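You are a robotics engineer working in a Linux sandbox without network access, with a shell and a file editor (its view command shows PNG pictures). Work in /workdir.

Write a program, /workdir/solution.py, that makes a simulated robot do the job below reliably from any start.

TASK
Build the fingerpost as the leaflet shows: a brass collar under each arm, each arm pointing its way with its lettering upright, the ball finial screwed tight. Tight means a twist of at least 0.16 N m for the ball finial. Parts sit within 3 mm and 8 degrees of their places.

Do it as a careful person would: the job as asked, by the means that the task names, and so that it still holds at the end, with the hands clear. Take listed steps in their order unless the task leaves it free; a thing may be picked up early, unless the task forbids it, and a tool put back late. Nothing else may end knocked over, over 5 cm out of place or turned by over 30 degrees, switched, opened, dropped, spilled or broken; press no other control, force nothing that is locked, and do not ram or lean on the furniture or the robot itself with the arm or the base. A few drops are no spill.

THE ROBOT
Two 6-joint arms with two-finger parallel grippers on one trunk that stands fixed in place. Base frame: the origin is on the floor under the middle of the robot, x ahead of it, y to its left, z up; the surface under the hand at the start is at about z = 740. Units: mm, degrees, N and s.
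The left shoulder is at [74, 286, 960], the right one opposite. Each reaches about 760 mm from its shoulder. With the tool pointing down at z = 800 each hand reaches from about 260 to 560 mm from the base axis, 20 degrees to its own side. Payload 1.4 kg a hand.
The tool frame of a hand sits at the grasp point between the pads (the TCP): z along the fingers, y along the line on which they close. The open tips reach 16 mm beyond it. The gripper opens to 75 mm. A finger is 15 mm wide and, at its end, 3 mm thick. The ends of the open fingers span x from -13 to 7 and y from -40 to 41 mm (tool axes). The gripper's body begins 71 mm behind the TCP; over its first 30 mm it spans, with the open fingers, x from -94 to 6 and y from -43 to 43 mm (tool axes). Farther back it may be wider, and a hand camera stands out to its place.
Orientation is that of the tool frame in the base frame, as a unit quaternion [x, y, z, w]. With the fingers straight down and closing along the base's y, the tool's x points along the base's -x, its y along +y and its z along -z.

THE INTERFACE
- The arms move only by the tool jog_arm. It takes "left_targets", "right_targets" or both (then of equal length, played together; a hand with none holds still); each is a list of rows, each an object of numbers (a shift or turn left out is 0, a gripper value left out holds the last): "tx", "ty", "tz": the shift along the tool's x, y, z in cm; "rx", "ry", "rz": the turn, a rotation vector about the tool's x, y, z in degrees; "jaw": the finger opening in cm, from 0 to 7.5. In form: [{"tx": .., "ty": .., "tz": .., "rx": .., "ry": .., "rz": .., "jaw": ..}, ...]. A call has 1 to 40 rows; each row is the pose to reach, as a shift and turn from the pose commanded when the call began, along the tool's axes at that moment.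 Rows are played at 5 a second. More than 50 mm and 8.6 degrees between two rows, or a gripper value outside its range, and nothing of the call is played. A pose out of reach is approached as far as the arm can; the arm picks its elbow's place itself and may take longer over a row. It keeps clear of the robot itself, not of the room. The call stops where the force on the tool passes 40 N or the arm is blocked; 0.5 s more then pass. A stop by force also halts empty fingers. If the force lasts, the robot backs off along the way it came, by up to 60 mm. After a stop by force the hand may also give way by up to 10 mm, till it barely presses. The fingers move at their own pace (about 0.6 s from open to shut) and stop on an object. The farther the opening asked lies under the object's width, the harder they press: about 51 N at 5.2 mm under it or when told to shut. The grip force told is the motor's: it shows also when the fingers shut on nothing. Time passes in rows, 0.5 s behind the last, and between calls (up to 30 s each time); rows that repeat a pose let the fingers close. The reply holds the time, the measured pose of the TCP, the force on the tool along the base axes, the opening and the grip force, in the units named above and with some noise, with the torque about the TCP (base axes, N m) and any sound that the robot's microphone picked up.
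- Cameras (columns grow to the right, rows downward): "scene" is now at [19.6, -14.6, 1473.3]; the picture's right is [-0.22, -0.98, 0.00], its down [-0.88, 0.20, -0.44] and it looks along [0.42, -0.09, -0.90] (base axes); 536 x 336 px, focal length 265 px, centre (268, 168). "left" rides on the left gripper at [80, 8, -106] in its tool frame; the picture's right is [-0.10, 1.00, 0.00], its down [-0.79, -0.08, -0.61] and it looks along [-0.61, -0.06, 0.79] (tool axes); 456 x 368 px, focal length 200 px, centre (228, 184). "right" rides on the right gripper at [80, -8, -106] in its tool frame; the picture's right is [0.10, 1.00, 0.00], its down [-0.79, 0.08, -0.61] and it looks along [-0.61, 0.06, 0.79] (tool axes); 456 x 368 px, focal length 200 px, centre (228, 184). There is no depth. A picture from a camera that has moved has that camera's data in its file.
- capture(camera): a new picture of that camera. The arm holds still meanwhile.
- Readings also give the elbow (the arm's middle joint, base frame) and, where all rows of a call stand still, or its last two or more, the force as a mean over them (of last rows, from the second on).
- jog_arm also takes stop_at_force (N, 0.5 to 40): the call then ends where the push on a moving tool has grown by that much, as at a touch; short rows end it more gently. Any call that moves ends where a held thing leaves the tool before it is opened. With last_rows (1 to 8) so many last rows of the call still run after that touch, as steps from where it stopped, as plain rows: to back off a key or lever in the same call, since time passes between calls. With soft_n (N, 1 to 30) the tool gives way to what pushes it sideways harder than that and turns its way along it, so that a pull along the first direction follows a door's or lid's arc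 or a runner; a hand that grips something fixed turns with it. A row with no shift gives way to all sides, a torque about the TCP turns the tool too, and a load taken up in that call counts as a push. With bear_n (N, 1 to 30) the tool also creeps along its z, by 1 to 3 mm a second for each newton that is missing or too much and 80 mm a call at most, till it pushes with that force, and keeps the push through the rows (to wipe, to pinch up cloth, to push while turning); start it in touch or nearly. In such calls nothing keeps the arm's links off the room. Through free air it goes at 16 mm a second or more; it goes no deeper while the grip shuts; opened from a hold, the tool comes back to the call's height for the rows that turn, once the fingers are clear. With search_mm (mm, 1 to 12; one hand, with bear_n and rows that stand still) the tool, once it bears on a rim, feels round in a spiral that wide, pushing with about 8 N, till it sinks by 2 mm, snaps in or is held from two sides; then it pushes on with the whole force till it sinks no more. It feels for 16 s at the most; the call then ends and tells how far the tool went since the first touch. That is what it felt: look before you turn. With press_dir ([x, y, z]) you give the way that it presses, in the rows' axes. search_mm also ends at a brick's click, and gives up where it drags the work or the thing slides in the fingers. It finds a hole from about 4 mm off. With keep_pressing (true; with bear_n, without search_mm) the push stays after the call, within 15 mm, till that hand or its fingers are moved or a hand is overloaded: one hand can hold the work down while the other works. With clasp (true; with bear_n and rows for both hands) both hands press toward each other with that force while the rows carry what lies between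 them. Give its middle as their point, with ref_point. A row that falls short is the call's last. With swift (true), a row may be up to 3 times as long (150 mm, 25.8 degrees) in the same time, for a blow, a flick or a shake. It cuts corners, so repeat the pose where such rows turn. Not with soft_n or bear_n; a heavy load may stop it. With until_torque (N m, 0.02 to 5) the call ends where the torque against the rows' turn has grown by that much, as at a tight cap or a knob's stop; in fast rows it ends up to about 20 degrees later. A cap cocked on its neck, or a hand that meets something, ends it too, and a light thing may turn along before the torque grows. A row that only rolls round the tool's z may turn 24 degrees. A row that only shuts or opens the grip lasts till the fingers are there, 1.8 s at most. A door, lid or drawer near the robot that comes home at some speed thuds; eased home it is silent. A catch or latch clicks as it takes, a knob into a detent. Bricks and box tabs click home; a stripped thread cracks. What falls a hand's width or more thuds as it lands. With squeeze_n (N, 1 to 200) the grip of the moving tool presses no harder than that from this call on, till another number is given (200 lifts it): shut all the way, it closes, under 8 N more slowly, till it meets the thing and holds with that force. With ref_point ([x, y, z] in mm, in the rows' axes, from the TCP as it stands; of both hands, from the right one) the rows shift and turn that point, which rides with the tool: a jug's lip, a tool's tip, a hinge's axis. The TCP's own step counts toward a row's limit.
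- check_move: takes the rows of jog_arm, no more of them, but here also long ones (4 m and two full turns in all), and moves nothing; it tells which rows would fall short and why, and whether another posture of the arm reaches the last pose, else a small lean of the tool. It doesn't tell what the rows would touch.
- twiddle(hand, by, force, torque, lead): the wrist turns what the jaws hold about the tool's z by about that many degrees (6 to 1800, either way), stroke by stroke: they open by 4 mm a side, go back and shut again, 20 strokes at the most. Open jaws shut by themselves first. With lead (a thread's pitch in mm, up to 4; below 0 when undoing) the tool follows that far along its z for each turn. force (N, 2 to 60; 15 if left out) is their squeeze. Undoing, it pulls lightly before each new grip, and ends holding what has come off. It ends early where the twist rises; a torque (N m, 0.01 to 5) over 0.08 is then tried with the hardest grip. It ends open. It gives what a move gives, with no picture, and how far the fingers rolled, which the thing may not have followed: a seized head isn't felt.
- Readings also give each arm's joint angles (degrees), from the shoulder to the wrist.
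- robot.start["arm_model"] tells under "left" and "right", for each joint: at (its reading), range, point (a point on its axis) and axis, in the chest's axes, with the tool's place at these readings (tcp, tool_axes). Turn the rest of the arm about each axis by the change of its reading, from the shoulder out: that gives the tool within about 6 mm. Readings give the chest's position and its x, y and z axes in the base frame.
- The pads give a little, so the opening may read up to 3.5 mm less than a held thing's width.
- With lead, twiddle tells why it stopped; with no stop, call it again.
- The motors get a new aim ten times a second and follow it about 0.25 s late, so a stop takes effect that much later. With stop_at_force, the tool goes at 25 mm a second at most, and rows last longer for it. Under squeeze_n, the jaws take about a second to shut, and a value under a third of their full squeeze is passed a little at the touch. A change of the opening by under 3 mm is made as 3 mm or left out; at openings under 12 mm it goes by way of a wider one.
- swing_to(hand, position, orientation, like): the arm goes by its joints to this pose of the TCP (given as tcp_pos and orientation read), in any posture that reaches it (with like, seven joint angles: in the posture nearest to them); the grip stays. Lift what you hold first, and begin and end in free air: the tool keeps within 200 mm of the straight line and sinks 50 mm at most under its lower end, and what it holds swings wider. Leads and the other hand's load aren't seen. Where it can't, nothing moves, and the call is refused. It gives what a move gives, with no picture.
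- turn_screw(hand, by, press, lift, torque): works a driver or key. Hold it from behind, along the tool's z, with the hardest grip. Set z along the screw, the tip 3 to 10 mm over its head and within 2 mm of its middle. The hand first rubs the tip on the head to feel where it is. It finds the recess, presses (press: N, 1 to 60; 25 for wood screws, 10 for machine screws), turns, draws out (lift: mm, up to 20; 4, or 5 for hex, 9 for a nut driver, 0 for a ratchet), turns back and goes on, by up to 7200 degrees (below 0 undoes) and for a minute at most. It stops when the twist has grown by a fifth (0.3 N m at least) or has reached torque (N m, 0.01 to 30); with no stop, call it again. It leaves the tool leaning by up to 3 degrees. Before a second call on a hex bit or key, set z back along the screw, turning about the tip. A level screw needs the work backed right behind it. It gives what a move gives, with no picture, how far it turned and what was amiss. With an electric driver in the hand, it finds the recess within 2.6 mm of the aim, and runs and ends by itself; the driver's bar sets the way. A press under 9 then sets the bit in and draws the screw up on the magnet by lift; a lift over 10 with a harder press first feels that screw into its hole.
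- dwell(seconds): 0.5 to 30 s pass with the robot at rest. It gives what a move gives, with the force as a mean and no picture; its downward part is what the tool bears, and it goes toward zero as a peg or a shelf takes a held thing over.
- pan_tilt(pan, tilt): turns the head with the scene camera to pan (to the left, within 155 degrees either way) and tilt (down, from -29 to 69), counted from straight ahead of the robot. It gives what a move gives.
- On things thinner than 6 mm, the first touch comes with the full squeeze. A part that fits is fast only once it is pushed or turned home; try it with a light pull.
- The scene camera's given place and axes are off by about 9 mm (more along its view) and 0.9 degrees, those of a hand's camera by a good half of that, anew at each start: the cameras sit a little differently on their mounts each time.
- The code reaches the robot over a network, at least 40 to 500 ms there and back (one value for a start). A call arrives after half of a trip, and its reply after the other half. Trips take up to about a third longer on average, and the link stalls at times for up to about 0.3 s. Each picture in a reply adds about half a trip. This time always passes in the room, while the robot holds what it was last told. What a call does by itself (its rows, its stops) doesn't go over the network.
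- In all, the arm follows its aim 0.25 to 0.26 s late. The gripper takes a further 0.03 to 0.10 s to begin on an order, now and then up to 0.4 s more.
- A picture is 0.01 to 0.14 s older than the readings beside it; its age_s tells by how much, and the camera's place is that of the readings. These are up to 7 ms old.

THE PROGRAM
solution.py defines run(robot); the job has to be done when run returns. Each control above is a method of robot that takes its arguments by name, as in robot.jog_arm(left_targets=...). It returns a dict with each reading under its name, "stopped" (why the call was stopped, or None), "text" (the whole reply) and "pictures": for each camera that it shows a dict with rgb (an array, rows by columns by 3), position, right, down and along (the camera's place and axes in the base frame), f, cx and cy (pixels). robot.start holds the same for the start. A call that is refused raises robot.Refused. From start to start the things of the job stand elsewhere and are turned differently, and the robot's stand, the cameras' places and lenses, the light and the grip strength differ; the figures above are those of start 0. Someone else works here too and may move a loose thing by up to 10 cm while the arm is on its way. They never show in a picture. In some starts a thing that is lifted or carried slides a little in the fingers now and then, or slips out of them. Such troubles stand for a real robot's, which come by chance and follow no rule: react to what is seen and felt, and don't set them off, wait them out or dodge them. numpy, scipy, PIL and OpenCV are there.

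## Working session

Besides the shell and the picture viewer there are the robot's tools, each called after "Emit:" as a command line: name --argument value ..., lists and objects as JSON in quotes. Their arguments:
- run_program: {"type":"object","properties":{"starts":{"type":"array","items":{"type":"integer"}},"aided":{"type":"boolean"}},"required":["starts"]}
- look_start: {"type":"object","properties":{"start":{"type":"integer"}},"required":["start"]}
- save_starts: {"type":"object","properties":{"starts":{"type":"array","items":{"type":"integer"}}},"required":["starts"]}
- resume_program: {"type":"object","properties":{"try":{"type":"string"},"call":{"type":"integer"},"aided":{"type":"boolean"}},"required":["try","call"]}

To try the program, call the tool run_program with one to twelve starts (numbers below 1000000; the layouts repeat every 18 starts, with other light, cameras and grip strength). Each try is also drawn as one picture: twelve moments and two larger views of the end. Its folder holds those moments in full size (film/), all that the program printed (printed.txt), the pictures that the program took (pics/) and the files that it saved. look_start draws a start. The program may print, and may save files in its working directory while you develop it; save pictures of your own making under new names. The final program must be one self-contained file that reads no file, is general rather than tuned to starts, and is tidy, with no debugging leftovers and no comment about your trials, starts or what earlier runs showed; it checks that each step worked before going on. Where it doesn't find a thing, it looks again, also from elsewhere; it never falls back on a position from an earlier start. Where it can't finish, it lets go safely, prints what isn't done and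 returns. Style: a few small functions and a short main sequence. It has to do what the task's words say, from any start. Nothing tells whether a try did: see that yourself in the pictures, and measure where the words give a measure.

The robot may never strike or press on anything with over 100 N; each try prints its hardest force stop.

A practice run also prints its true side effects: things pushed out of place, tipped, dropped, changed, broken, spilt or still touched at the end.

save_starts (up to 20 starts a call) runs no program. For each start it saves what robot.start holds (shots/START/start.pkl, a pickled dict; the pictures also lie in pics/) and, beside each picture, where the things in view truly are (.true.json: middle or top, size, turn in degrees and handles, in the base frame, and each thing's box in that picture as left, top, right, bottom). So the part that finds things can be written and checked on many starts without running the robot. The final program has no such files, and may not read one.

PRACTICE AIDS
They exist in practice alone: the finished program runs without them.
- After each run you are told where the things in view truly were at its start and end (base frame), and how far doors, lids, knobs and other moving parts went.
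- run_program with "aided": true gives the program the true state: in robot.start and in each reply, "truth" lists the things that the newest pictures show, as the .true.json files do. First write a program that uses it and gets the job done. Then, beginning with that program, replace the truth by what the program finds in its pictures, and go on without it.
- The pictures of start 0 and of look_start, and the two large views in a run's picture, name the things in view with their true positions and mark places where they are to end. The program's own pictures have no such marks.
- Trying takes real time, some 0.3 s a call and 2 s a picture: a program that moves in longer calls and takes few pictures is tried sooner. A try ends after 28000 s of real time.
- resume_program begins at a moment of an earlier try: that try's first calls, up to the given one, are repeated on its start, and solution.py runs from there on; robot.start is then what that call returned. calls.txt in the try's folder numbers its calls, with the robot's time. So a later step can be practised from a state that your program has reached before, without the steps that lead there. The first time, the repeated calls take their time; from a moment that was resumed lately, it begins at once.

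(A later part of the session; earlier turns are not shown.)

```bash
cd /workdir && ls && wc -l src/*.py && cat solution.py && cat src/p0_geometry.py src/p1_vision.py
```

```text
dev
pics
runs
shots
solution.py
src
start0
  245 src/p0_geometry.py
  223 src/p1_vision.py
  193 src/p2_hand.py
  203 src/p3_bench.py
   92 src/p4_calibrate.py
  130 src/p5_plan.py
  227 src/p6_steps.py
  111 src/p7_main.py
 1424 total
import sys; sys.path.insert(0,'/workdir/dev')
from harness import *
from p7_main import run
"""Builds the fingerpost of the leaflet: post, five collars and arms in turn, ball finial.

The head camera finds the parts; the hand cameras measure them by fitting solid models to their
edges. Poses are 4x4 matrices in millimetres, angles are in degrees.
"""
import cv2
import numpy as np
from numpy.linalg import inv, norm
from scipy.spatial import ConvexHull
from scipy.spatial.transform import Rotation

TABLE = 740.0
# The leaflet's arms from the bottom up, with their ways from the foot's brass plate.
ARMS = {'blue': 90, 'yellow': -90, 'green': 0, 'red': 90, 'white': -90}
BOSS, POST_TOP, STUD, TIER = 44, 234, 10, 38
X, Y, Z = np.eye(3)


class Trouble(Exception):
    """A step did not work."""


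# ---------------------------------------------------------------- poses

def frame(position=(0, 0, 0), rotation=(0, 0, 0)):
    """Poses from positions and rotation vectors; both may be arrays."""
    position, rotation = np.broadcast_arrays(np.asarray(position, float), np.radians(rotation))
    pose = np.zeros(position.shape[:-1] + (4, 4))
    matrices = Rotation.from_rotvec(rotation.reshape(-1, 3).copy()).as_matrix()
    pose[..., :3, :3] = matrices.reshape(position.shape + (3,))
    pose[..., :3, 3], pose[..., 3, 3] = position, 1
    return pose


def turn(axis, angle):
    return frame(rotation=np.multiply.outer(angle, axis))


def at(pose):
    return pose[..., :3, 3]


def rotation_of(pose):
    vectors = Rotation.from_matrix(pose[..., :3, :3].reshape(-1, 3, 3)).as_rotvec(degrees=True)
    return vectors.reshape(pose.shape[:-2] + (3,))


def yaw_of(vector):
    return np.degrees(np.arctan2(vector[..., 1], vector[..., 0]))


def apply(pose, points):
    return points @ np.swapaxes(pose[..., :3, :3], -1, -2) + pose[..., None, :3, 3]


def nudged(pose, step, pivot=None):
    """The pose shifted by step[:3] and turned by step[3:], about the pivot or else its own origin."""
    step, pivot = np.asarray(step, float), at(pose) if pivot is None else pivot
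    return frame(pivot + step[..., :3], step[..., 3:]) @ frame(-pivot) @ pose


def step_to(start, end):
    return np.concatenate([at(end) - at(start), rotation_of(end @ inv(start))], -1)


def raised(pose, height):
    return frame(np.multiply.outer(height, Z)) @ pose


def products(*factors):
    """Every product of one pose from each factor."""
    poses = np.eye(4)[None]
    for factor in factors:
        poses = (poses[:, None] @ np.reshape(factor, (-1, 4, 4))).reshape(-1, 4, 4)
    return poses


def grid(*axes):
    return np.stack(np.meshgrid(*axes, indexing='ij'), -1).reshape(-1, len(axes)).astype(float)


def leaning(headings, leans):
    """The tool pointing down, leaning toward each heading by each angle."""
    return products(turn(Z, headings), turn(Y, 180 - np.array(leans)))


# ---------------------------------------------------------------- shapes

class Solid:
    """A convex piece: corners, face planes, and edges with the normals of their two faces."""

    def __init__(self, paint, points):
        hull = ConvexHull(points)
        self.paint, self.corners = paint, hull.points[hull.vertices]
        self.planes = np.unique(hull.equations.round(5), axis=0)
        normals = hull.equations[:, :3]
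        self.edges = np.array([[*hull.points[np.delete(face, k)], normals[i], normals[j]]
                               for i, face in enumerate(hull.simplices)
                               for k, j in enumerate(hull.neighbors[i])
                               if i < j and normals[i] @ normals[j] < 0.9999])


def box(paint, xs, ys, zs):
    return Solid(paint, grid(xs, ys, zs))


def square(paint, side, zs):
    return box(paint, (-side / 2, side / 2), (-side / 2, side / 2), zs)


def lathe(paint, profile):
    points = np.array([(1.005 * radius, 0, z) for radius, z in profile])
    return Solid(paint, apply(turn(Z, np.arange(0, 360, 15)), points).reshape(-1, 3))


def sign_arm(colour):
    blade = np.vstack([grid((12, 116), (-6, 6), (-13, 13)), grid([130], (-6, 6), [0])])
    return [Solid(colour, blade), square('dark', 24, (-13, 13)),
            square(None, 12.6, (13, 13.1)), square(None, 12.6, (-13.1, -13))]


def fingers(opening):
    """The two fingers in the tool frame, each as its tip and its root."""
    sections = [grid(xs, (opening / 2, opening / 2 + thick), [z]) for xs, thick, z in
                (((-3, 6.5), 3, 15.5), ((-25, 9), 5.5, -15), ((-60, 14), 20, -66))]
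    return [Solid('dark', np.vstack(sections[i:i + 2]) * (1, side, 1))
            for i in (0, 1) for side in (1, -1)]


# Origins: under the foot (x to its brass plate), on top of the post's square part, and in the
# middle of a collar, of an arm's hub (x along the blade) and of the finial's ball.
BODY = box('dark', (-94, 14), (-45, 45), (-104, -62))
SHAPES = {
    'foot': [square('dark', 120, (0, 13.3)), box('brass', (33.7, 53.6), (-28, 28), (13.3, 16)),
             square('dark', 38, (13.3, BOSS)), square(None, 13, (BOSS, BOSS + 0.1))],
    'post': [square('white', 12, (-220, 0)), lathe(None, [(3, 0), (3, STUD)])],
    'collar': [lathe('brass', [(12.8, -5.8), (12.8, 5.8)]), lathe(None, [(9, 5.8), (9, 5.9)]),
               lathe(None, [(9, -5.9), (9, -5.8)])],
    'finial': [lathe('brass', [(16 * np.sin(a), 16 * np.cos(a)) for a in np.linspace(0, np.pi, 13)]),
               lathe('brass', [(12, -26), (12, -23), (7, -14)]), lathe(None, [(3.5, -26.1), (3.5, -26)])],
    'tray': [box('wood', (-160, 160), (-115, 115), (0, 4))]
    + [box('wood', (156 * s, 160 * s), (-115, 115), (4, 13)) for s in (1, -1)]
    + [box('wood', (-160, 160), (111 * s, 115 * s), (4, 13)) for s in (1, -1)],
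    'rests': [box('wood', (x - 5, x + 5), (-20, 20), (4, 12)) for x in (-75, 75)],
    'leaflet': [Solid('white', np.vstack([grid((0, 193), (-210, 210), [0]), grid([135], (-210, 210), [265])]))],
    'hand': fingers(75) + [BODY, box('dark', (-90, 102), (-30, 30), (-130, -98)),
                           box('dark', (-90, 0), (-45, 45), (-210, -104))],
    'limb': [square('white', 110, (-280, 50))],
    'stand': [box('dark', (-150, 174), (-420, 420), (600, 935))],
    **{colour: sign_arm(colour) for colour in ARMS}}


def corners_of(kind):
    return np.vstack([solid.corners for solid in SHAPES[kind]])


def twins(kind):
    """The turns that leave a part's shape as it is."""
    pitch = {'collar': 15, 'finial': 15, 'post': 90, 'foot': 90}.get(kind, 360)
    return turn(Z, np.arange(0, 360, pitch))


class Thing:
    def __init__(self, kind, pose):
        self.kind, self.pose = kind, pose

    @property
    def middle(self):
        corners = corners_of(self.kind)
        return apply(self.pose, (corners.min(0) + corners.max(0))[None] / 2)[0]


def hand_spheres(opening):
    """Spheres (x, y, z, radius) that fill the hand, in the tool frame."""
    spheres = [(x, side * (opening / 2 + radius), z, radius) for side in (1, -1)
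               for z, back, front, radius in ((14, -2, 5, 1.6), (7, -7, 5.5, 2), (0, -12, 6, 2.3), (-15, -22, 6, 3),
                                              (-30, -31, 5, 5.5), (-44, -38, 4, 8), (-58, -46, 4, 10))
               for x in np.linspace(back, front, 2 + int((front - back) / 13))]
    spheres += [(*p, 22) for p in grid((-72, -42, -12), (-22, 0, 22), [-86])]
    spheres += [(-44, 0, -128, 38), (-44, 0, -166, 40), (22, 0, -114, 11), (44, 0, -114, 11),
                (66, 0, -114, 11), (86, 8, -113, 16), (86, -8, -113, 16)]
    return np.array(spheres)


def part_spheres(kind, pose):
    """Points along a part's edges, as spheres without size."""
    edges = np.vstack([solid.edges for solid in SHAPES[kind]])
    points = np.vstack([np.linspace(a, b, 2 + int(norm(b - a) / 10)) for a, b, _, _ in edges])
    points = points[np.unique(np.floor(points / 8), axis=0, return_index=True)[1]]
    return np.c_[apply(pose, points), np.zeros(len(points))]


def clearance(poses, spheres, things):
    """For each pose, the least gap between the spheres carried by it and the things, up to 40 mm."""
    points = apply(poses, spheres[:, :3]).reshape(-1, 3)
    radii, gaps = np.tile(spheres[:, 3], len(poses)), np.full(len(points), 40.0)
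    lowest, highest = (points.min(0) - radii.max() - 40, points.max(0) + radii.max() + 40)
    for thing in things:
        for solid in SHAPES[thing.kind][thing.kind == 'tray':]:  # a tray's floor counts as table
            corners = apply(thing.pose, solid.corners)
            if np.any(corners.min(0) > highest) or np.any(corners.max(0) < lowest):
                continue
            local = apply(inv(thing.pose), points)
            outside = np.maximum(np.maximum(solid.corners.min(0) - local, local - solid.corners.max(0)), 0)
            bound = np.sqrt(np.einsum('ij,ij->i', outside, outside)) - radii
            near = bound < gaps
            depth = (local[near] @ solid.planes[:, :3].T + solid.planes[:, 3]).max(-1) - radii[near]
            gaps[near] = np.minimum(gaps[near], np.where(depth > 0, np.maximum(depth, bound[near]), depth))
    return gaps.reshape(len(poses), -1).min(1)


def headroom(poses, spheres):
    """For each pose, how far the lowest of its spheres is above the table."""
    return (apply(poses, spheres[:, :3])[..., 2] - spheres[:, 3]).min(-1) - TABLE


# ---------------------------------------------------------------- arm kinematics

UPPER, FORE, WRIST, GRIPPER = 264.0, 252.2, 74.0, np.array([44.2, 0, 166.3])
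LINKS = ((Z, 20 * X), (Y, UPPER * Z), (Y, FORE * Z), (Y, WRIST * Z), (X, 0 * Z), (Z, GRIPPER))
LOWEST, HIGHEST = np.array([-100, -35, 14, -74, -88, -118]), np.array([100, 110, 158, 102, 88, 118])


def link_poses(shoulder, joints):
    """The poses at the ends of the six links; the last is the tool's."""
    poses = [shoulder]
    for i, (axis, link) in enumerate(LINKS):
        poses.append(poses[-1] @ turn(axis, joints[..., i]) @ frame(link))
    return poses[1:]


def joints_for(shoulder, pose):
    """The joint angles for tool poses, elbow up; the elbow's is negative beyond the reach."""
    pose = inv(shoulder) @ pose
    wrist = at(pose @ frame(-GRIPPER))
    swing = yaw_of(wrist)
    rest = Rotation.from_matrix((turn(Z, -swing) @ pose)[..., :3, :3].reshape(-1, 3, 3))
    pitch, lean, roll = rest.as_euler('YXZ').T.reshape((3,) + swing.shape)
    out = norm(wrist[..., :2], axis=-1) - 20 - WRIST * np.sin(pitch)
    up = wrist[..., 2] - WRIST * np.cos(pitch)
    cosine = (out ** 2 + up ** 2 - UPPER ** 2 - FORE ** 2) / (2 * UPPER * FORE)
    bend = np.arccos(np.clip(cosine, -1, 1))
    lift = np.arctan2(out, up) - np.arctan2(FORE * np.sin(bend), UPPER + FORE * np.cos(bend))
    return np.degrees(np.stack([np.radians(swing), lift, np.where(cosine > 1, 1 - cosine, bend),
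                                pitch % (2 * np.pi) - lift - bend, lean, roll], -1))
from p0_geometry import *
# ---------------------------------------------------------------- seeing

# Coloured paints as log(red/green), log(green/blue); grey ones as weights of greyness and brightness.
HUES = {'brass': (0.22, 0.68), 'wood': (0.1, 0.21), 'blue': (-0.4, -0.48), 'yellow': (0.19, 0.9),
        'green': (-0.4, 0.26), 'red': (0.88, 0.08)}
GREYS = {'dark': (0, -1.6), 'white': (4.5, 1.2)}
# The ways that a loose part can lie: its turn, and its origin's height above what it lies on.
LYING = {'collar': [((0, 0, 0), 6)], 'finial': [((0, 81, 0), 16), ((0, 0, 0), 26)], 'post': [((0, 90, 0), 6)],
         **{colour: [((0, 0, 0), 13), ((90, 0, 0), 12)] for colour in ARMS}}
RANDOM = np.random.default_rng(0)


def ramp(value, zero, one):
    return np.clip((value - zero) / (one - zero), 0, 1)


def lookup(image, pixels):
    """The image's values at pixels, interpolated."""
    flat = np.float32(pixels).reshape(-1, 2)
    padded = np.resize(flat, (len(flat) // 1000 + 1, 1000, 2))
    values = cv2.remap(image, padded, None, cv2.INTER_LINEAR, borderMode=cv2.BORDER_CONSTANT)
    return values.reshape((-1,) + image.shape[2:])[:len(flat)].reshape(pixels.shape[:-1] + image.shape[2:])


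def tints(rgb):
    logs = np.log(rgb + 0.05)
    return np.dstack([-np.diff(logs), logs.max(2)])


class View:
    """A picture with its camera's pose; `free` marks the pixels that may be used."""

    def __init__(self, picture, pose, first_picture):
        self.pose, self.focal = pose, picture['f']
        self.centre = np.array([picture['cx'], picture['cy']]) - 0.5
        self.rgb = cv2.GaussianBlur(np.float32(picture['rgb']) / 255, (0, 0), 0.6)
        self.tints = tints(self.rgb) - np.median(tints(np.float32(first_picture['rgb']) / 255), axis=(0, 1))
        self.free = np.pad(np.ones(np.subtract(self.rgb.shape[:2], 6), np.float32), 3)
        self.shades = {}

    def shade(self, paint):
        """A map that is higher where the picture looks more like the paint."""
        if paint in self.shades:
            return self.shades[paint]
        if paint in GREYS:
            greyness = -np.minimum(norm(self.tints[..., :2], axis=2), 0.22)
            shade = np.dstack([greyness, self.tints[..., 2]]) @ GREYS[paint]
        else:
            hue = (self.tints[..., 0] + 1j * self.tints[..., 1]) / complex(*HUES[paint])
            shade = 1.5 * np.clip(hue.real - 1.5 * abs(hue.imag), 0, 1.2)
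        return self.shades.setdefault(paint, np.float32(shade))

    def project(self, points):
        """The pixels of points in the camera's frame."""
        return self.centre + self.focal * points[..., :2] / np.maximum(points[..., 2:], 1)

    def pixels(self, points):
        return self.project(apply(inv(self.pose), points))

    def cover(self, solids, pose, margin):
        for solid in solids:
            hull = cv2.convexHull(np.int32(self.pixels(apply(pose, solid.corners)).round()))
            cv2.fillConvexPoly(self.free, hull, 0)
            cv2.polylines(self.free, [hull], True, 0, 2 * margin)


class Wires:
    """Sample points on the edges of a part, with their directions, faces' normals and paints."""

    def __init__(self, kind):
        extent = np.sort(np.ptp(corners_of(kind), axis=0))
        self.width, self.grain = extent[1], max(3.5, extent[1] / 13)
        spacing = max(2, np.sqrt(extent[1] * extent[2]) / 22)
        rows = [(a + (b - a) * share, (b - a) / norm(b - a), one, two, solid.paint)
                for solid in SHAPES[kind] for a, b, one, two in solid.edges if norm(b - a) > 0.5
                for share in np.linspace(0, 1, 2 * int(norm(b - a) / spacing) + 3)[1::2]]
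        self.points, self.along, self.one, self.two, self.paints = map(np.array, zip(*rows))
        self.outward = (self.one + self.two) / norm(self.one + self.two, axis=1, keepdims=True)
        self.sharp = (self.one * self.two).sum(1) < 0.85

    def facing(self, eyes):
        """How many of each sample's two faces the eyes see: 1 on the outline."""
        return sum(np.int8(eyes @ normals.T > (self.points * normals).sum(1)) for normals in (self.one, self.two))


WIRES = {kind: Wires(kind) for kind in SHAPES}


def hidden(points, eye, things):
    """Which points the things hide from the eye."""
    covered = np.zeros(len(points), bool)
    for thing in things:
        local = apply(inv(thing.pose), np.vstack([eye, points]))
        for solid in SHAPES[thing.kind]:
            heights = local @ solid.planes[:, :3].T + solid.planes[:, 3] + 0.15
            slopes = heights[0] - heights[1:]
            crossings = -heights[1:] / np.where(abs(slopes) < 1e-9, 1e-9, slopes)
            covered |= np.where(slopes < 0, crossings, 0).max(1) < np.where(slopes >= 0, crossings, 1).min(1)
    return covered


def edge_matches(view, thing, others, reach):
    """The part's visible edge points, with the nearest edges in the picture: pixel, normal, weight."""
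    wires, seen = WIRES[thing.kind], inv(view.pose) @ thing.pose
    eye = at(inv(seen))
    faces = wires.facing(eye)
    chosen = np.flatnonzero((faces == 1) | (faces == 2) & wires.sharp)
    chosen = chosen[lookup(view.free, view.project(apply(seen, wires.points[chosen]))) > 0.99]
    chosen = chosen[~hidden(apply(thing.pose, wires.points[chosen]), at(view.pose), [thing, *others])]
    points = wires.points[chosen]
    along = np.where(wires.sharp[chosen, None], wires.along[chosen],
                     np.cross(wires.outward[chosen], (points - eye) / norm(eye)))
    pixels = view.project(apply(seen, points))
    along = view.project(apply(seen, points + 0.1 * along)) - pixels
    along /= norm(along, axis=1, keepdims=True) + 1e-12
    normals = along[:, ::-1] * (1, -1)
    offsets = np.arange(-reach - 1, reach + 1.1, 0.5)
    across = pixels[:, None] + normals[:, None] * offsets[:, None]
    profiles = sum(lookup(view.rgb, across + k * along[:, None]) for k in (-1, 0, 1)) / 3
    slopes = norm(profiles[:, 2:] - profiles[:, :-2], axis=2)
    before, here, after = slopes[:, :-2], slopes[:, 1:-1], slopes[:, 2:]
    merit = np.sqrt(here) * np.exp(-(offsets[2:-2] / reach) ** 2) * (here > np.maximum(before, after))
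    best = np.arange(len(points)), merit.argmax(1)
    bend = np.minimum(before[best] - 2 * here[best] + after[best], -1e-6)
    shifts = offsets[2:-2][best[1]] + np.clip((before[best] - after[best]) / bend / 4, -0.5, 0.5)
    return points, pixels + normals * shifts[:, None], normals, ramp(here[best], 0.012, 0.07) * (merit[best] > 0)


def edge_misfits(views, matches, pose):
    return np.concatenate([((view.pixels(apply(pose, points)) - pixels) * normals).sum(1)
                           for view, (points, pixels, normals, _) in zip(views, matches)])


def solve(misfits, worth, values, spreads, scales):
    """Gauss-Newton steps with a normal prior on the values; misfits beyond the scale count less and less."""
    prior = 1 / np.array(spreads, float) ** 2
    for scale in scales:
        now = misfits(values)
        slopes = np.array([misfits(values + unit / 100) - now for unit in np.eye(len(values))]) * 100
        weighted = slopes * worth / (1 + (now / scale) ** 2)
        values = values - np.linalg.solve(weighted @ slopes.T + np.diag(prior), weighted @ now + prior * values)
    return values


def fit(views, thing, spreads, others=(), reaches=(5, 3, 2, 2), pivot=None, step=np.zeros(6)):
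    """Fits a part to the pictures' edges within the spreads of its shift and turn; gives the share that agree."""
    start = thing.pose
    thing.pose = nudged(start, step, pivot)
    for reach in reaches:
        matches = [edge_matches(view, thing, others, reach) for view in views]
        worth = np.concatenate([match[3] * 100 / (len(match[3]) + 40) for match in matches])
        step = solve(lambda step: edge_misfits(views, matches, nudged(start, step, pivot)),
                     worth, step, spreads, reach / np.array([2, 3, 4]))
        thing.pose = nudged(start, step, pivot)
    strong = np.concatenate([match[3] > 0.1 for match in matches])
    return np.sum(strong & (abs(edge_misfits(views, matches, thing.pose)) < 1)) / (len(strong) + 5)


def likeness(view, kind, poses, depth=3, detail=150):
    """For each pose, how well the part's outline parts its paints from their surroundings (up to 1)."""
    wires, seen, scores = WIRES[kind], inv(view.pose) @ poses, []
    outline = wires.facing(at(inv(seen))) == 1
    stride = 1 + int(outline[0].sum() / detail)
    for paint in set(wires.paints) - {None}:
        which, samples = (index[::stride] for index in np.nonzero(outline & (wires.paints == paint)))
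        turns = seen[which, :3, :3]
        points = np.einsum('nij,nj->ni', turns, wires.points[samples]) + at(seen)[which]
        outward = np.einsum('nij,nj->ni', turns, depth * wires.outward[samples])
        inside, outside = view.project(points - outward), view.project(points + outward)
        free = lookup(view.free, inside) * lookup(view.free, outside)
        merit = np.tanh(1.5 * (lookup(view.shade(paint), inside) - lookup(view.shade(paint), outside))) * free
        ways = np.radians(yaw_of(outside - inside))
        total, east, north, count = (np.bincount(which, values, len(poses)) for values in
                                     (merit, merit * np.cos(ways), merit * np.sin(ways), 0.35 + 0.65 * free))
        scores.append((total - 0.6 * np.hypot(east, north)) / np.maximum(count, 1))
    return 0.7 * np.mean(scores, 0) + 0.3 * np.min(scores, 0)


def likeliest(view, kind, poses, spreads, pivot=None):
    """The best of the poses, improved by ever smaller random steps, and its likeness."""
    grain = WIRES[kind].grain
    for scale in (1, 0.6, 0.35, 0.2, 0):
        scores = np.concatenate([likeness(view, kind, some, grain * (0.6 + 0.4 * scale), 200 - 160 * scale)
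                                 for some in np.array_split(poses, 1 + len(poses) // 2000)])
        best = poses[np.argsort(-scores)[:12]]
        poses = nudged(best[:, None], RANDOM.normal(0, 1, (12, 40, 6)) * spreads * scale, pivot).reshape(-1, 4, 4)
    return scores.max(), best[0]


def measure(views, thing, spreads, others=(), pivot=None):
    """Like `fit`, from many starts: for a part that may be off by more than its edges are apart."""
    pivot = at(thing.pose) if pivot is None else pivot
    steps = RANDOM.normal(0, 1, (500, 6)) * spreads
    looks = sum(likeness(view, thing.kind, nudged(thing.pose, steps, pivot), 2.5, 60) for view in views)
    results = []
    for step in (np.zeros(6), *steps[np.argsort(-looks)[:6]], *steps[:8] * (1, 1, 1, 0.3, 0.3, 0.3)):
        rival = Thing(thing.kind, thing.pose)
        share = fit(views, rival, spreads, others, (4, 3, 2, 1.5), pivot, step)
        moved = step_to(frame(pivot), rival.pose @ inv(thing.pose) @ frame(pivot))
        results.append((share - 0.006 * np.sum((moved / spreads) ** 2), rival.pose))
    share, thing.pose = max(results, key=lambda result: result[0])
    return share


def search(view, kind, xs, ys, level):
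    """The likeliest pose of a part lying at that level with its middle within these ranges."""
    wires, found = WIRES[kind], []
    xs, ys = np.arange(*xs, wires.grain), np.arange(*ys, wires.grain)
    pitch = min(30, 100 * wires.grain / np.ptp(corners_of(kind), axis=0).max() * 2)
    for rotation, height in LYING.get(kind, [((0, 0, 0), 0)]):
        lying = frame((0, 0, level + height), rotation)
        middle = Thing(kind, lying).middle
        pixels = view.pixels(grid(xs, ys, middle[2:])).reshape(len(xs), len(ys), 2)
        free, tint = lookup(view.free, pixels), lookup(view.shade(wires.paints[0]), pixels)
        inner, outer = (cv2.GaussianBlur(tint * free, (0, 0), size) / (cv2.GaussianBlur(free, (0, 0), size) + 1e-3)
                        for size in np.array([0.25, 1]) * wires.width / wires.grain)
        widest = {'leaflet': 40, 'tray': 30, 'collar': 0 if height < 10 else 90}.get(kind, 180)
        yaws = turn(Z, np.arange(-widest, widest + 1, pitch))
        places = grid(xs, ys, [0])[np.argsort(np.ravel((outer - inner) * free))[:2500 if kind == 'leaflet' else 300]]
        poses = products(frame(places), yaws, frame(-middle * (1, 1, 0)), lying)
        found.append(likeliest(view, kind, poses, np.array([wires.grain, wires.grain, 0, 0, 0, pitch]) / 2))
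    return max(found, key=lambda result: result[0])
```

```bash
cd /workdir && cat src/p2_hand.py src/p3_bench.py
```

```text
from p1_vision import *
# ---------------------------------------------------------------- one arm with its hand

FOREARM = np.array([(0, 0, z, 42) for z in np.linspace(-FORE, 0, 6)] + [(0, 0, 30, 42)])
CEILING = 1180  # nothing is carried higher
LEVERS = np.array([8, 8, 6, 4, 3, 2.5])  # about how far the hand goes for a degree of each joint
# What the readings leave out: six joint offsets, the shoulder's shift and turn, the camera's shift and turn.
USUAL_ERROR = np.array([0, 1.4, -0.2, 0, 0, 0, 0, 0, 1.7, 0, -1.1, 0, 0, 0, 0, 0, 0, 0])
ERROR_SPREAD = np.array([0.5, 0.2, 0.3, 2, 1.3, 2.6, 2, 1, 1.4, 0.12, 0.2, 0.2, 3.3, 3.3, 5.5, 0.3, 0.3, 0.3])


def camera_pose(picture):
    axes = np.transpose([picture['right'], picture['down'], picture['along']])
    return frame(picture['position'], Rotation.from_matrix(axes).as_rotvec(degrees=True))


class Hand:
    """An arm, moved in true poses: its readings are corrected by the calibration in `error`."""

    def __init__(self, robot, name):
        self.robot, self.name = robot, name
        self.note(robot.start)
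        self.side = 1 if name == 'left' else -1
        self.shoulder = frame((60, 300 * self.side, 960))
        self.correct(np.zeros(18))
        self.calibrated = False
        self.mount = inv(self.read_pose) @ camera_pose(robot.start['pictures'][name])
        self.held = None  # a Thing, posed in the tool frame
        self.source = None  # where it was taken from
        self.release = None  # while the fingers are round a part: the opening that lets it go

    def correct(self, unusual):
        """Takes on errors beyond the usual ones; the joints' offsets leave the tool in place at a middle posture."""
        middle = np.array([-8 * self.side, 30, 85, 65, 0, -8 * self.side])
        before, after = at(link_poses(self.shoulder, np.array([middle, middle + unusual[:6]]))[-1])
        self.error = USUAL_ERROR + unusual
        self.true_shoulder = frame(before - after) @ nudged(self.shoulder, self.error[6:12])

    def note(self, reply):
        position, orientation, self.opening, self.force, self.moment = (
            np.array(reply[f'{self.name}_{key}'])
            for key in ('tcp_pos', 'orientation', 'gripper_width', 'contact_force', 'moment'))
        self.read_pose = frame(position, Rotation.from_quat(orientation).as_rotvec(degrees=True))

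    @property
    def joints(self):
        return joints_for(self.shoulder, self.read_pose)

    @property
    def pose(self):
        return self.links(self.joints)[-1]

    @property
    def load(self):
        """The held part in the base frame."""
        return self.held and Thing(self.held.kind, self.pose @ self.held.pose)

    def holding_at(self, pose):
        """The tool's pose that brings the held part to this pose."""
        return pose @ inv(self.held.pose)

    def links(self, joints):
        return link_poses(self.true_shoulder, joints + self.error[:6])

    def joints_for(self, poses):
        return joints_for(self.true_shoulder, poses) - self.error[:6]

    def camera(self, joints):
        return self.links(joints)[-1] @ self.mount @ frame(self.error[12:15], self.error[15:])

    def look(self):
        """A picture of the hand's camera, with the hand's own pixels covered."""
        picture = self.robot.capture(camera=self.name)['pictures'][self.name]
        self.read_pose = camera_pose(picture) @ inv(self.mount)
        view = View(picture, self.camera(self.joints), self.robot.start['pictures'][self.name])
        view.cover(fingers(self.opening) + [BODY], self.pose, 3 if self.calibrated else 16)
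        return view

    def strain(self, poses):
        """A cost for being near the joints' limits; infinite out of reach."""
        joints = self.joints_for(poses)
        slack = np.minimum(joints - LOWEST, HIGHEST - joints)
        return np.where(slack.min(-1) > 4, 3 * np.exp(-np.maximum(slack, 0) / 8).sum(-1), np.inf)

    def gaps(self, joints, things, above=0):
        """The room round the hand, its load and the forearm at these joint angles, over a level above the table."""
        links, spheres = self.links(joints), hand_spheres(self.opening)
        if self.held:
            spheres = np.vstack([spheres, part_spheres(self.held.kind, self.held.pose)])
        return np.min([clearance(links[5], spheres, things), headroom(links[5], spheres) - above,
                       clearance(links[2], FOREARM, things), CEILING - at(links[5])[..., 2]], 0)

    def jog(self, rows, **options):
        try:
            reply = self.robot.jog_arm(**{self.name + '_targets': rows}, **options)
        except self.robot.Refused as refusal:
            raise Trouble(refusal) from None
        self.note(reply)
        if reply['stopped']:
            raise Trouble(reply['stopped'])
        return reply['text']

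    def jaw(self, opening, squeeze=200):
        self.jog([{'jaw': min(opening, 75) / 10}], squeeze_n=squeeze)

    def rows(self, path):
        """Joint angles as rows, counted from the measured pose, which undoes the sag."""
        local = inv(self.read_pose) @ link_poses(self.shoulder, path)[-1]
        return [dict(zip(('tx', 'ty', 'tz', 'rx', 'ry', 'rz'), row))
                for row in np.c_[at(local) / 10, rotation_of(local)].tolist()]

    def allows(self, path):
        """Whether the robot itself finds the way within reach and clear of its body."""
        rows = self.rows(path[::-1 - len(path) // 40][::-1])
        try:
            text = self.robot.check_move(**{self.name + '_targets': rows})['text']
        except self.robot.Refused:
            return True
        return 'fall short' not in text

    def play(self, path):
        text = self.jog(self.rows(path))
        if 'out of reach' in text and norm((self.joints - path[-1]) * LEVERS) > 25:
            raise Trouble(f'the {self.name} arm falls short')

    def path(self, stations, pace=32):
        """Joint angles from here through the stations, one row apart."""
        path = [self.joints]
        for station in stations:
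            poses = link_poses(self.shoulder, np.linspace(path[-1], station, 9))[-1]
            steps = step_to(poses[:-1], poses[1:])
            rows = 8 * max(norm(steps[:, :3], axis=1).max() / pace, norm(steps[:, 3:], axis=1).max() / 6.5)
            path += list(np.linspace(path[-1], station, int(rows) + 2)[1:])
        return np.array(path[1:])

    def follow(self, path):
        for piece in np.array_split(path, 1 + len(path) // 24):
            self.play(piece)

    def trace(self, poses):
        """Goes through poses that lie close together, in one call."""
        self.play(self.path(self.joints_for(poses)))

    def move(self, pose, pace=12):
        """A straight move."""
        step = step_to(self.pose, pose)
        shares = np.linspace(0, 1, int(norm(step[:3]) / pace) + 2)[1:]
        self.follow(self.path(self.joints_for(nudged(self.pose, np.outer(shares, step)))))

    def settle(self, pose, within=1.0, tries=5):
        for _ in range(tries):
            step = step_to(self.pose, pose)
            if norm(step[:3]) < within and norm(step[3:]) < within:
                break
            self.move(pose)

    def route(self, end, things, margin):
        """Stations on a free way to the joint angles `end`, or None: two trees grow toward each other."""
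        ends = np.array([self.joints, end])
        spare = self.gaps(ends, things, margin)

        def reach(start, aim):
            way = np.linspace(start, aim, int(norm((aim - start) * LEVERS) / 12) + 2)
            wanted = (spare + norm((way[:, None] - ends) * LEVERS, axis=2) / 12).min(1)
            blocked = self.gaps(way, things, margin) < np.minimum(wanted - 2, margin)
            return way[max(blocked.argmax() - 2, 0)] if blocked.any() else aim

        trees, aim = ([[ends[0]]], [[end]]), end
        for attempt in range(250):
            for tree in trees[::(-1) ** attempt]:
                branch = min(tree, key=lambda branch: norm((branch[-1] - aim) * LEVERS))
                aim = reach(branch[-1], aim)
                tree.append(branch + [aim])
            if np.array_equal(trees[0][-1][-1], trees[1][-1][-1]):
                break
            aim = ends[0] + RANDOM.random() * (end - ends[0]) + RANDOM.normal(0, 8 + attempt / 6, 6)
            aim = np.clip(aim, LOWEST + 8, HIGHEST - 8)
        else:
            return None
        ahead, stations = trees[0][-1][1:] + trees[1][-1][-2::-1], [ends[0]]
        while ahead:
            skip = next((i for i in range(len(ahead) - 1, 0, -1) if reach(stations[-1], ahead[i]) is ahead[i]), 0)
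            stations, ahead = stations + [ahead[skip]], ahead[skip + 1:]
        dbg('    route', margin, attempt, len(stations) - 1, spare) if attempt else 0  # dev
        return stations[1:]

    def travel(self, pose, things):
        """Goes to a pose through free air."""
        for margin in (25, 15, 9):
            stations = self.route(self.joints_for(pose), things, margin)
            if stations and self.allows(self.path(stations)):
                return self.follow(self.path(stations))
        raise Trouble(f'no free way for the {self.name} arm')
from p2_hand import *
# ---------------------------------------------------------------- what is where

LOOSE = [*ARMS, 'post', 'finial'] + ['collar'] * len(ARMS)
HEADINGS = np.arange(-180, 180, 15)


def refit(view, thing, others, slack):
    """Corrects a resting part that may be off by about `slack`; gives the share of its edges that agree."""
    spreads = np.array([slack, slack, 0, 0, 0, slack / 5])
    guesses = nudged(thing.pose, RANDOM.normal(0, 1, (int(40 * slack), 6)) * spreads)
    start = likeliest(view, thing.kind, guesses, spreads / 3)[1]
    pivot = frame(at(start) if thing.kind == 'finial' else Thing(thing.kind, start).middle)
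    turns = range(0, 360, 30) if thing.kind == 'finial' else (0, -4, 4) if thing.kind in ARMS else [0]
    rivals = [Thing(thing.kind, pose) for pose in (thing.pose, *products(pivot, turn(Z, turns), inv(pivot), start))]
    shares = [fit([view], rival, [3, 3, 1.5, 1, 1, 5], others) for rival in rivals]
    if max(shares) > 0.6:
        thing.pose = rivals[np.argmax(shares)].pose
    return max(shares)


class Bench:
    """The two hands and all that is known of the things on the table."""

    def __init__(self, robot):
        self.robot = robot
        self.hands = self.right, self.left = Hand(robot, 'right'), Hand(robot, 'left')
        self.fixed, self.loose, self.built = [], [], []
        self.due, self.misses = [], []  # the part that may be on the post by now; finds not borne out from near
        self.head_error, self.retrying = np.zeros(3), False

    def things(self, hand=None, but=None):
        """What stands in a hand's way, the other arm included."""
        things = [thing for thing in self.fixed + self.loose + self.built if thing is not but]
        if hand:
            other = self.other(hand)
            things += [Thing('hand', other.pose)] + [Thing('limb', pose) for pose in other.links(other.joints)[1:3]]
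            things += ([other.load] if other.held else []) + ([] if hand.held else self.due)
        return things + [Thing('stand', np.eye(4))]

    def other(self, hand):
        return self.left if hand is self.right else self.right

    @property
    def room(self):
        """The corners of a rectangle that is surely table: it spans the trays."""
        middles = np.array([thing.middle[:2] for thing in self.fixed if thing.kind == 'tray'])
        return middles.min(0) - (160, 115), middles.max(0) + (160, 115)

    def level(self, point):
        """The height of the table or of the tray's floor under a point."""
        inside = [np.all(abs(apply(inv(tray.pose), point[None])[0, :2]) < (160, 115))
                  for tray in self.fixed if tray.kind == 'tray']
        return TABLE + 4 * any(inside)

    def park(self, *hands):
        for hand in hands or self.hands:
            home = hand.shoulder @ turn(Z, 45 * hand.side) @ frame((310, 0, 25)) @ leaning(0, 12)[0]
            if norm(at(hand.pose) - at(home)) > 40:
                hand.travel(home, self.things(hand))

    def overview(self):
        self.park()
        self.robot.pan_tilt(pan=0, tilt=52)
        picture = self.robot.capture(camera='scene')['pictures']['scene']
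        view = View(picture, frame(self.head_error) @ camera_pose(picture), self.robot.start['pictures']['scene'])
        for leaflet in self.fixed[:1]:
            view.cover(SHAPES['leaflet'], leaflet.pose, 2)
        return view

    def spot(self, view, kind):
        """The likeliest place of a thing in the head's picture; its pixels are then used up."""
        level = TABLE + {'post': 12, 'leaflet': 0, 'tray': 0, 'foot': 0}.get(kind, 3)
        score, pose = search(view, kind, (180, 900), (-620, 620), level)
        dbg('spot', kind, round(score, 2), at(pose))  # dev
        view.cover(SHAPES[kind], pose, 1)
        return Thing(kind, pose)

    def survey(self):
        """Finds with the head's camera all that has not been built in yet; what was missed twice is ruled out."""
        view, kinds = self.overview(), ['foot', *LOOSE]
        if not self.fixed:
            self.fixed = [self.spot(view, kind) for kind in ('leaflet', 'tray', 'tray')]
            view.free[3:-3, 3:-3] = 1
        false = [miss for miss in self.misses if sum(norm(miss.middle - other.middle) < 25 for other in self.misses) > 1]
        for thing in self.fixed[:1] + self.built + false:
            view.cover(SHAPES[thing.kind], thing.pose, 2)
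        for thing in self.built:
            kinds.remove(thing.kind)
        self.loose = [self.spot(view, kind) for kind in kinds]

    def vantages(self, hand, point, turns, offsets, things):
        """The free poses with these turns that have the point at one of the offsets, and their costs.

        After a trouble or a miss the costs favour a side at random, so that the next look is from elsewhere.
        """
        poses = products(frame(point), turns, frame(-np.array(offsets)))
        poses = poses[np.isfinite(hand.strain(poses))]
        if len(poses):
            poses = poses[hand.gaps(hand.joints_for(poses), things) > 28]
        if not len(poses):
            raise Trouble('no place to look from')
        whim = np.sin(np.radians(yaw_of(point - at(poses @ hand.mount)) + RANDOM.uniform(0, 360))) / 2
        return poses, hand.strain(poses) + whim * bool(self.retrying or self.misses)

    def look_at(self, hand, point, distance=100, lean=10):
        """A picture of the point, with the tool leaning by about that much if that is easy."""
        self.park(self.other(hand))
        offsets = grid((30, 60, 90), [0], (distance, distance + 50))
        poses, strain = self.vantages(hand, point, leaning(HEADINGS, range(-10, 66, 5)), offsets, self.things(hand))
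        costs = (strain + abs(poses[:, 2, 0] + np.sin(np.radians(lean)))
                 + norm(apply(inv(poses), point[None])[:, 0] - offsets[0], axis=1) / 150
                 + 2 * hidden(at(poses @ hand.mount), point, self.built))
        hand.travel(poses[costs.argmin()], self.things(hand))
        return hand.look()

    def locate(self, thing):
        """Measures a loose part and its neighbours with the nearer hand's camera; False if it is not there."""
        hand = self.hands[int(thing.middle[1] > 0)]
        view = self.look_at(hand, thing.middle, 170 if thing.kind == 'post' else 100)
        middle, others = thing.middle, self.things(but=thing)
        for reach in (30, 130):
            level = self.level(middle) + (8 if thing.kind == 'post' and self.level(middle) > TABLE else 0)
            score, pose = search(view, thing.kind, middle[0] + (-reach, reach), middle[1] + (-reach, reach), level)
            found = Thing(thing.kind, pose)
            share = refit(view, found, self.built, 3)
            dbg('locate', thing.kind, reach, round(score, 2), round(share, 2), error=found)  # dev
            if score > 0.35 and share > (0.42 if thing.kind == 'foot' else 0.6):
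                break
            for other in others:
                if other.kind in LOOSE:
                    view.cover(SHAPES[other.kind], other.pose, 4)
        else:
            return False
        thing.pose = found.pose
        if thing.kind == 'post':
            self.find_stud(hand, thing)
        for other in self.fixed + self.loose:
            if other is not thing and clearance(frame([thing.middle]), np.array([(0, 0, 0, 50)]), [other])[0] < 40:
                share = refit(view, other, [thing, *self.built], 8)
                dbg('  beside', other.kind, round(share, 2), error=other)  # dev
        return True

    def find_stud(self, hand, post):
        """Looks at each end of the lying post to tell where it is and whether it has the stud."""
        both_ways = products(post.pose, frame([0 * Z, -220 * Z], [0 * Y, 180 * Y]))
        shares, poses = [], []
        for end in at(both_ways):
            view = self.look_at(hand, end, 70)
            view.cover([square(None, 12, (-195, -25))], post.pose, 4)
            rivals = [Thing('post', pose) for pose in products(both_ways, frame(grid([0], [0], range(-15, 16, 3))))]
            shares.append([fit([view], rival, [3, 3, 1.5, 0.5, 0.5, 1], pivot=end) for rival in rivals])
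            poses.append([rival.pose for rival in rivals])
        shares, poses = np.reshape(shares, (2, 2, -1)), np.reshape(poses, (2, 2, -1, 4, 4))
        way = shares.max(2).sum(0).argmax()
        one, other = poses[(0, 1), way, shares[:, way].argmax(1)]
        post.pose = nudged(one, step_to(one, other) / 2)
        dbg('  stud', shares.max(2).round(2).tolist(), step_to(one, other), error=post)  # dev
        if self.level(post.middle) > TABLE:
            self.fixed.append(Thing('rests', frame(post.middle - 18 * Z, yaw_of(post.pose[:3, 2]) * Z)))

    def find(self, kind):
        """A loose part of this kind, measured; if it is not where it was, the table is searched again."""
        self.misses = []
        for _ in range(6):
            parts = [thing for thing in self.loose if thing.kind == kind]
            thing = min(parts, key=lambda part: norm(part.middle[:2] - (380, 0)))
            if self.locate(thing):
                self.misses = []
                return thing
            self.misses.append(thing)
            self.survey()
        self.misses = []
        raise Trouble(f'no {kind} part in sight')

    def expect(self, kind, height, way=0):
        """The next part, in its place at this height over the foot and turned by `way` from it."""
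        self.due = [Thing(kind, raised(self.built[0].pose, height) @ turn(Z, way))]
        return self.due[0]

    def count_in(self, part):
        """Notes that a part is built in; a search for it while it was missing may have left a false find."""
        self.built, self.due = self.built + [part], []
        if sum(thing.kind == part.kind for thing in self.loose + self.built) > LOOSE.count(part.kind):
            self.survey()

    def follow_foot(self):
        """Finds the foot anew, from afar and then from near; what is built on it goes along."""
        foot = self.built[0]

        def move_to(pose):
            motion = pose @ inv(foot.pose)
            for thing in self.built + self.due:
                thing.pose = motion @ thing.pose

        view = self.overview()
        spotted = self.spot(view, 'foot')
        if 25 < norm(at(spotted.pose) - at(foot.pose)) < 150:
            move_to(min(spotted.pose @ twins('foot'), key=lambda pose: norm(rotation_of(pose @ inv(foot.pose)))))
        seen, view = Thing('foot', foot.pose), self.look_at(self.right, foot.middle, 100, 30)
        share = refit(view, seen, self.built[1:], 10)
        dbg('follow foot', round(share, 2), step_to(foot.pose, seen.pose), error=seen, view=view)  # dev
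        move_to(nudged(foot.pose, step_to(foot.pose, seen.pose) * (1, 1, 0, 0, 0, 1)))
```

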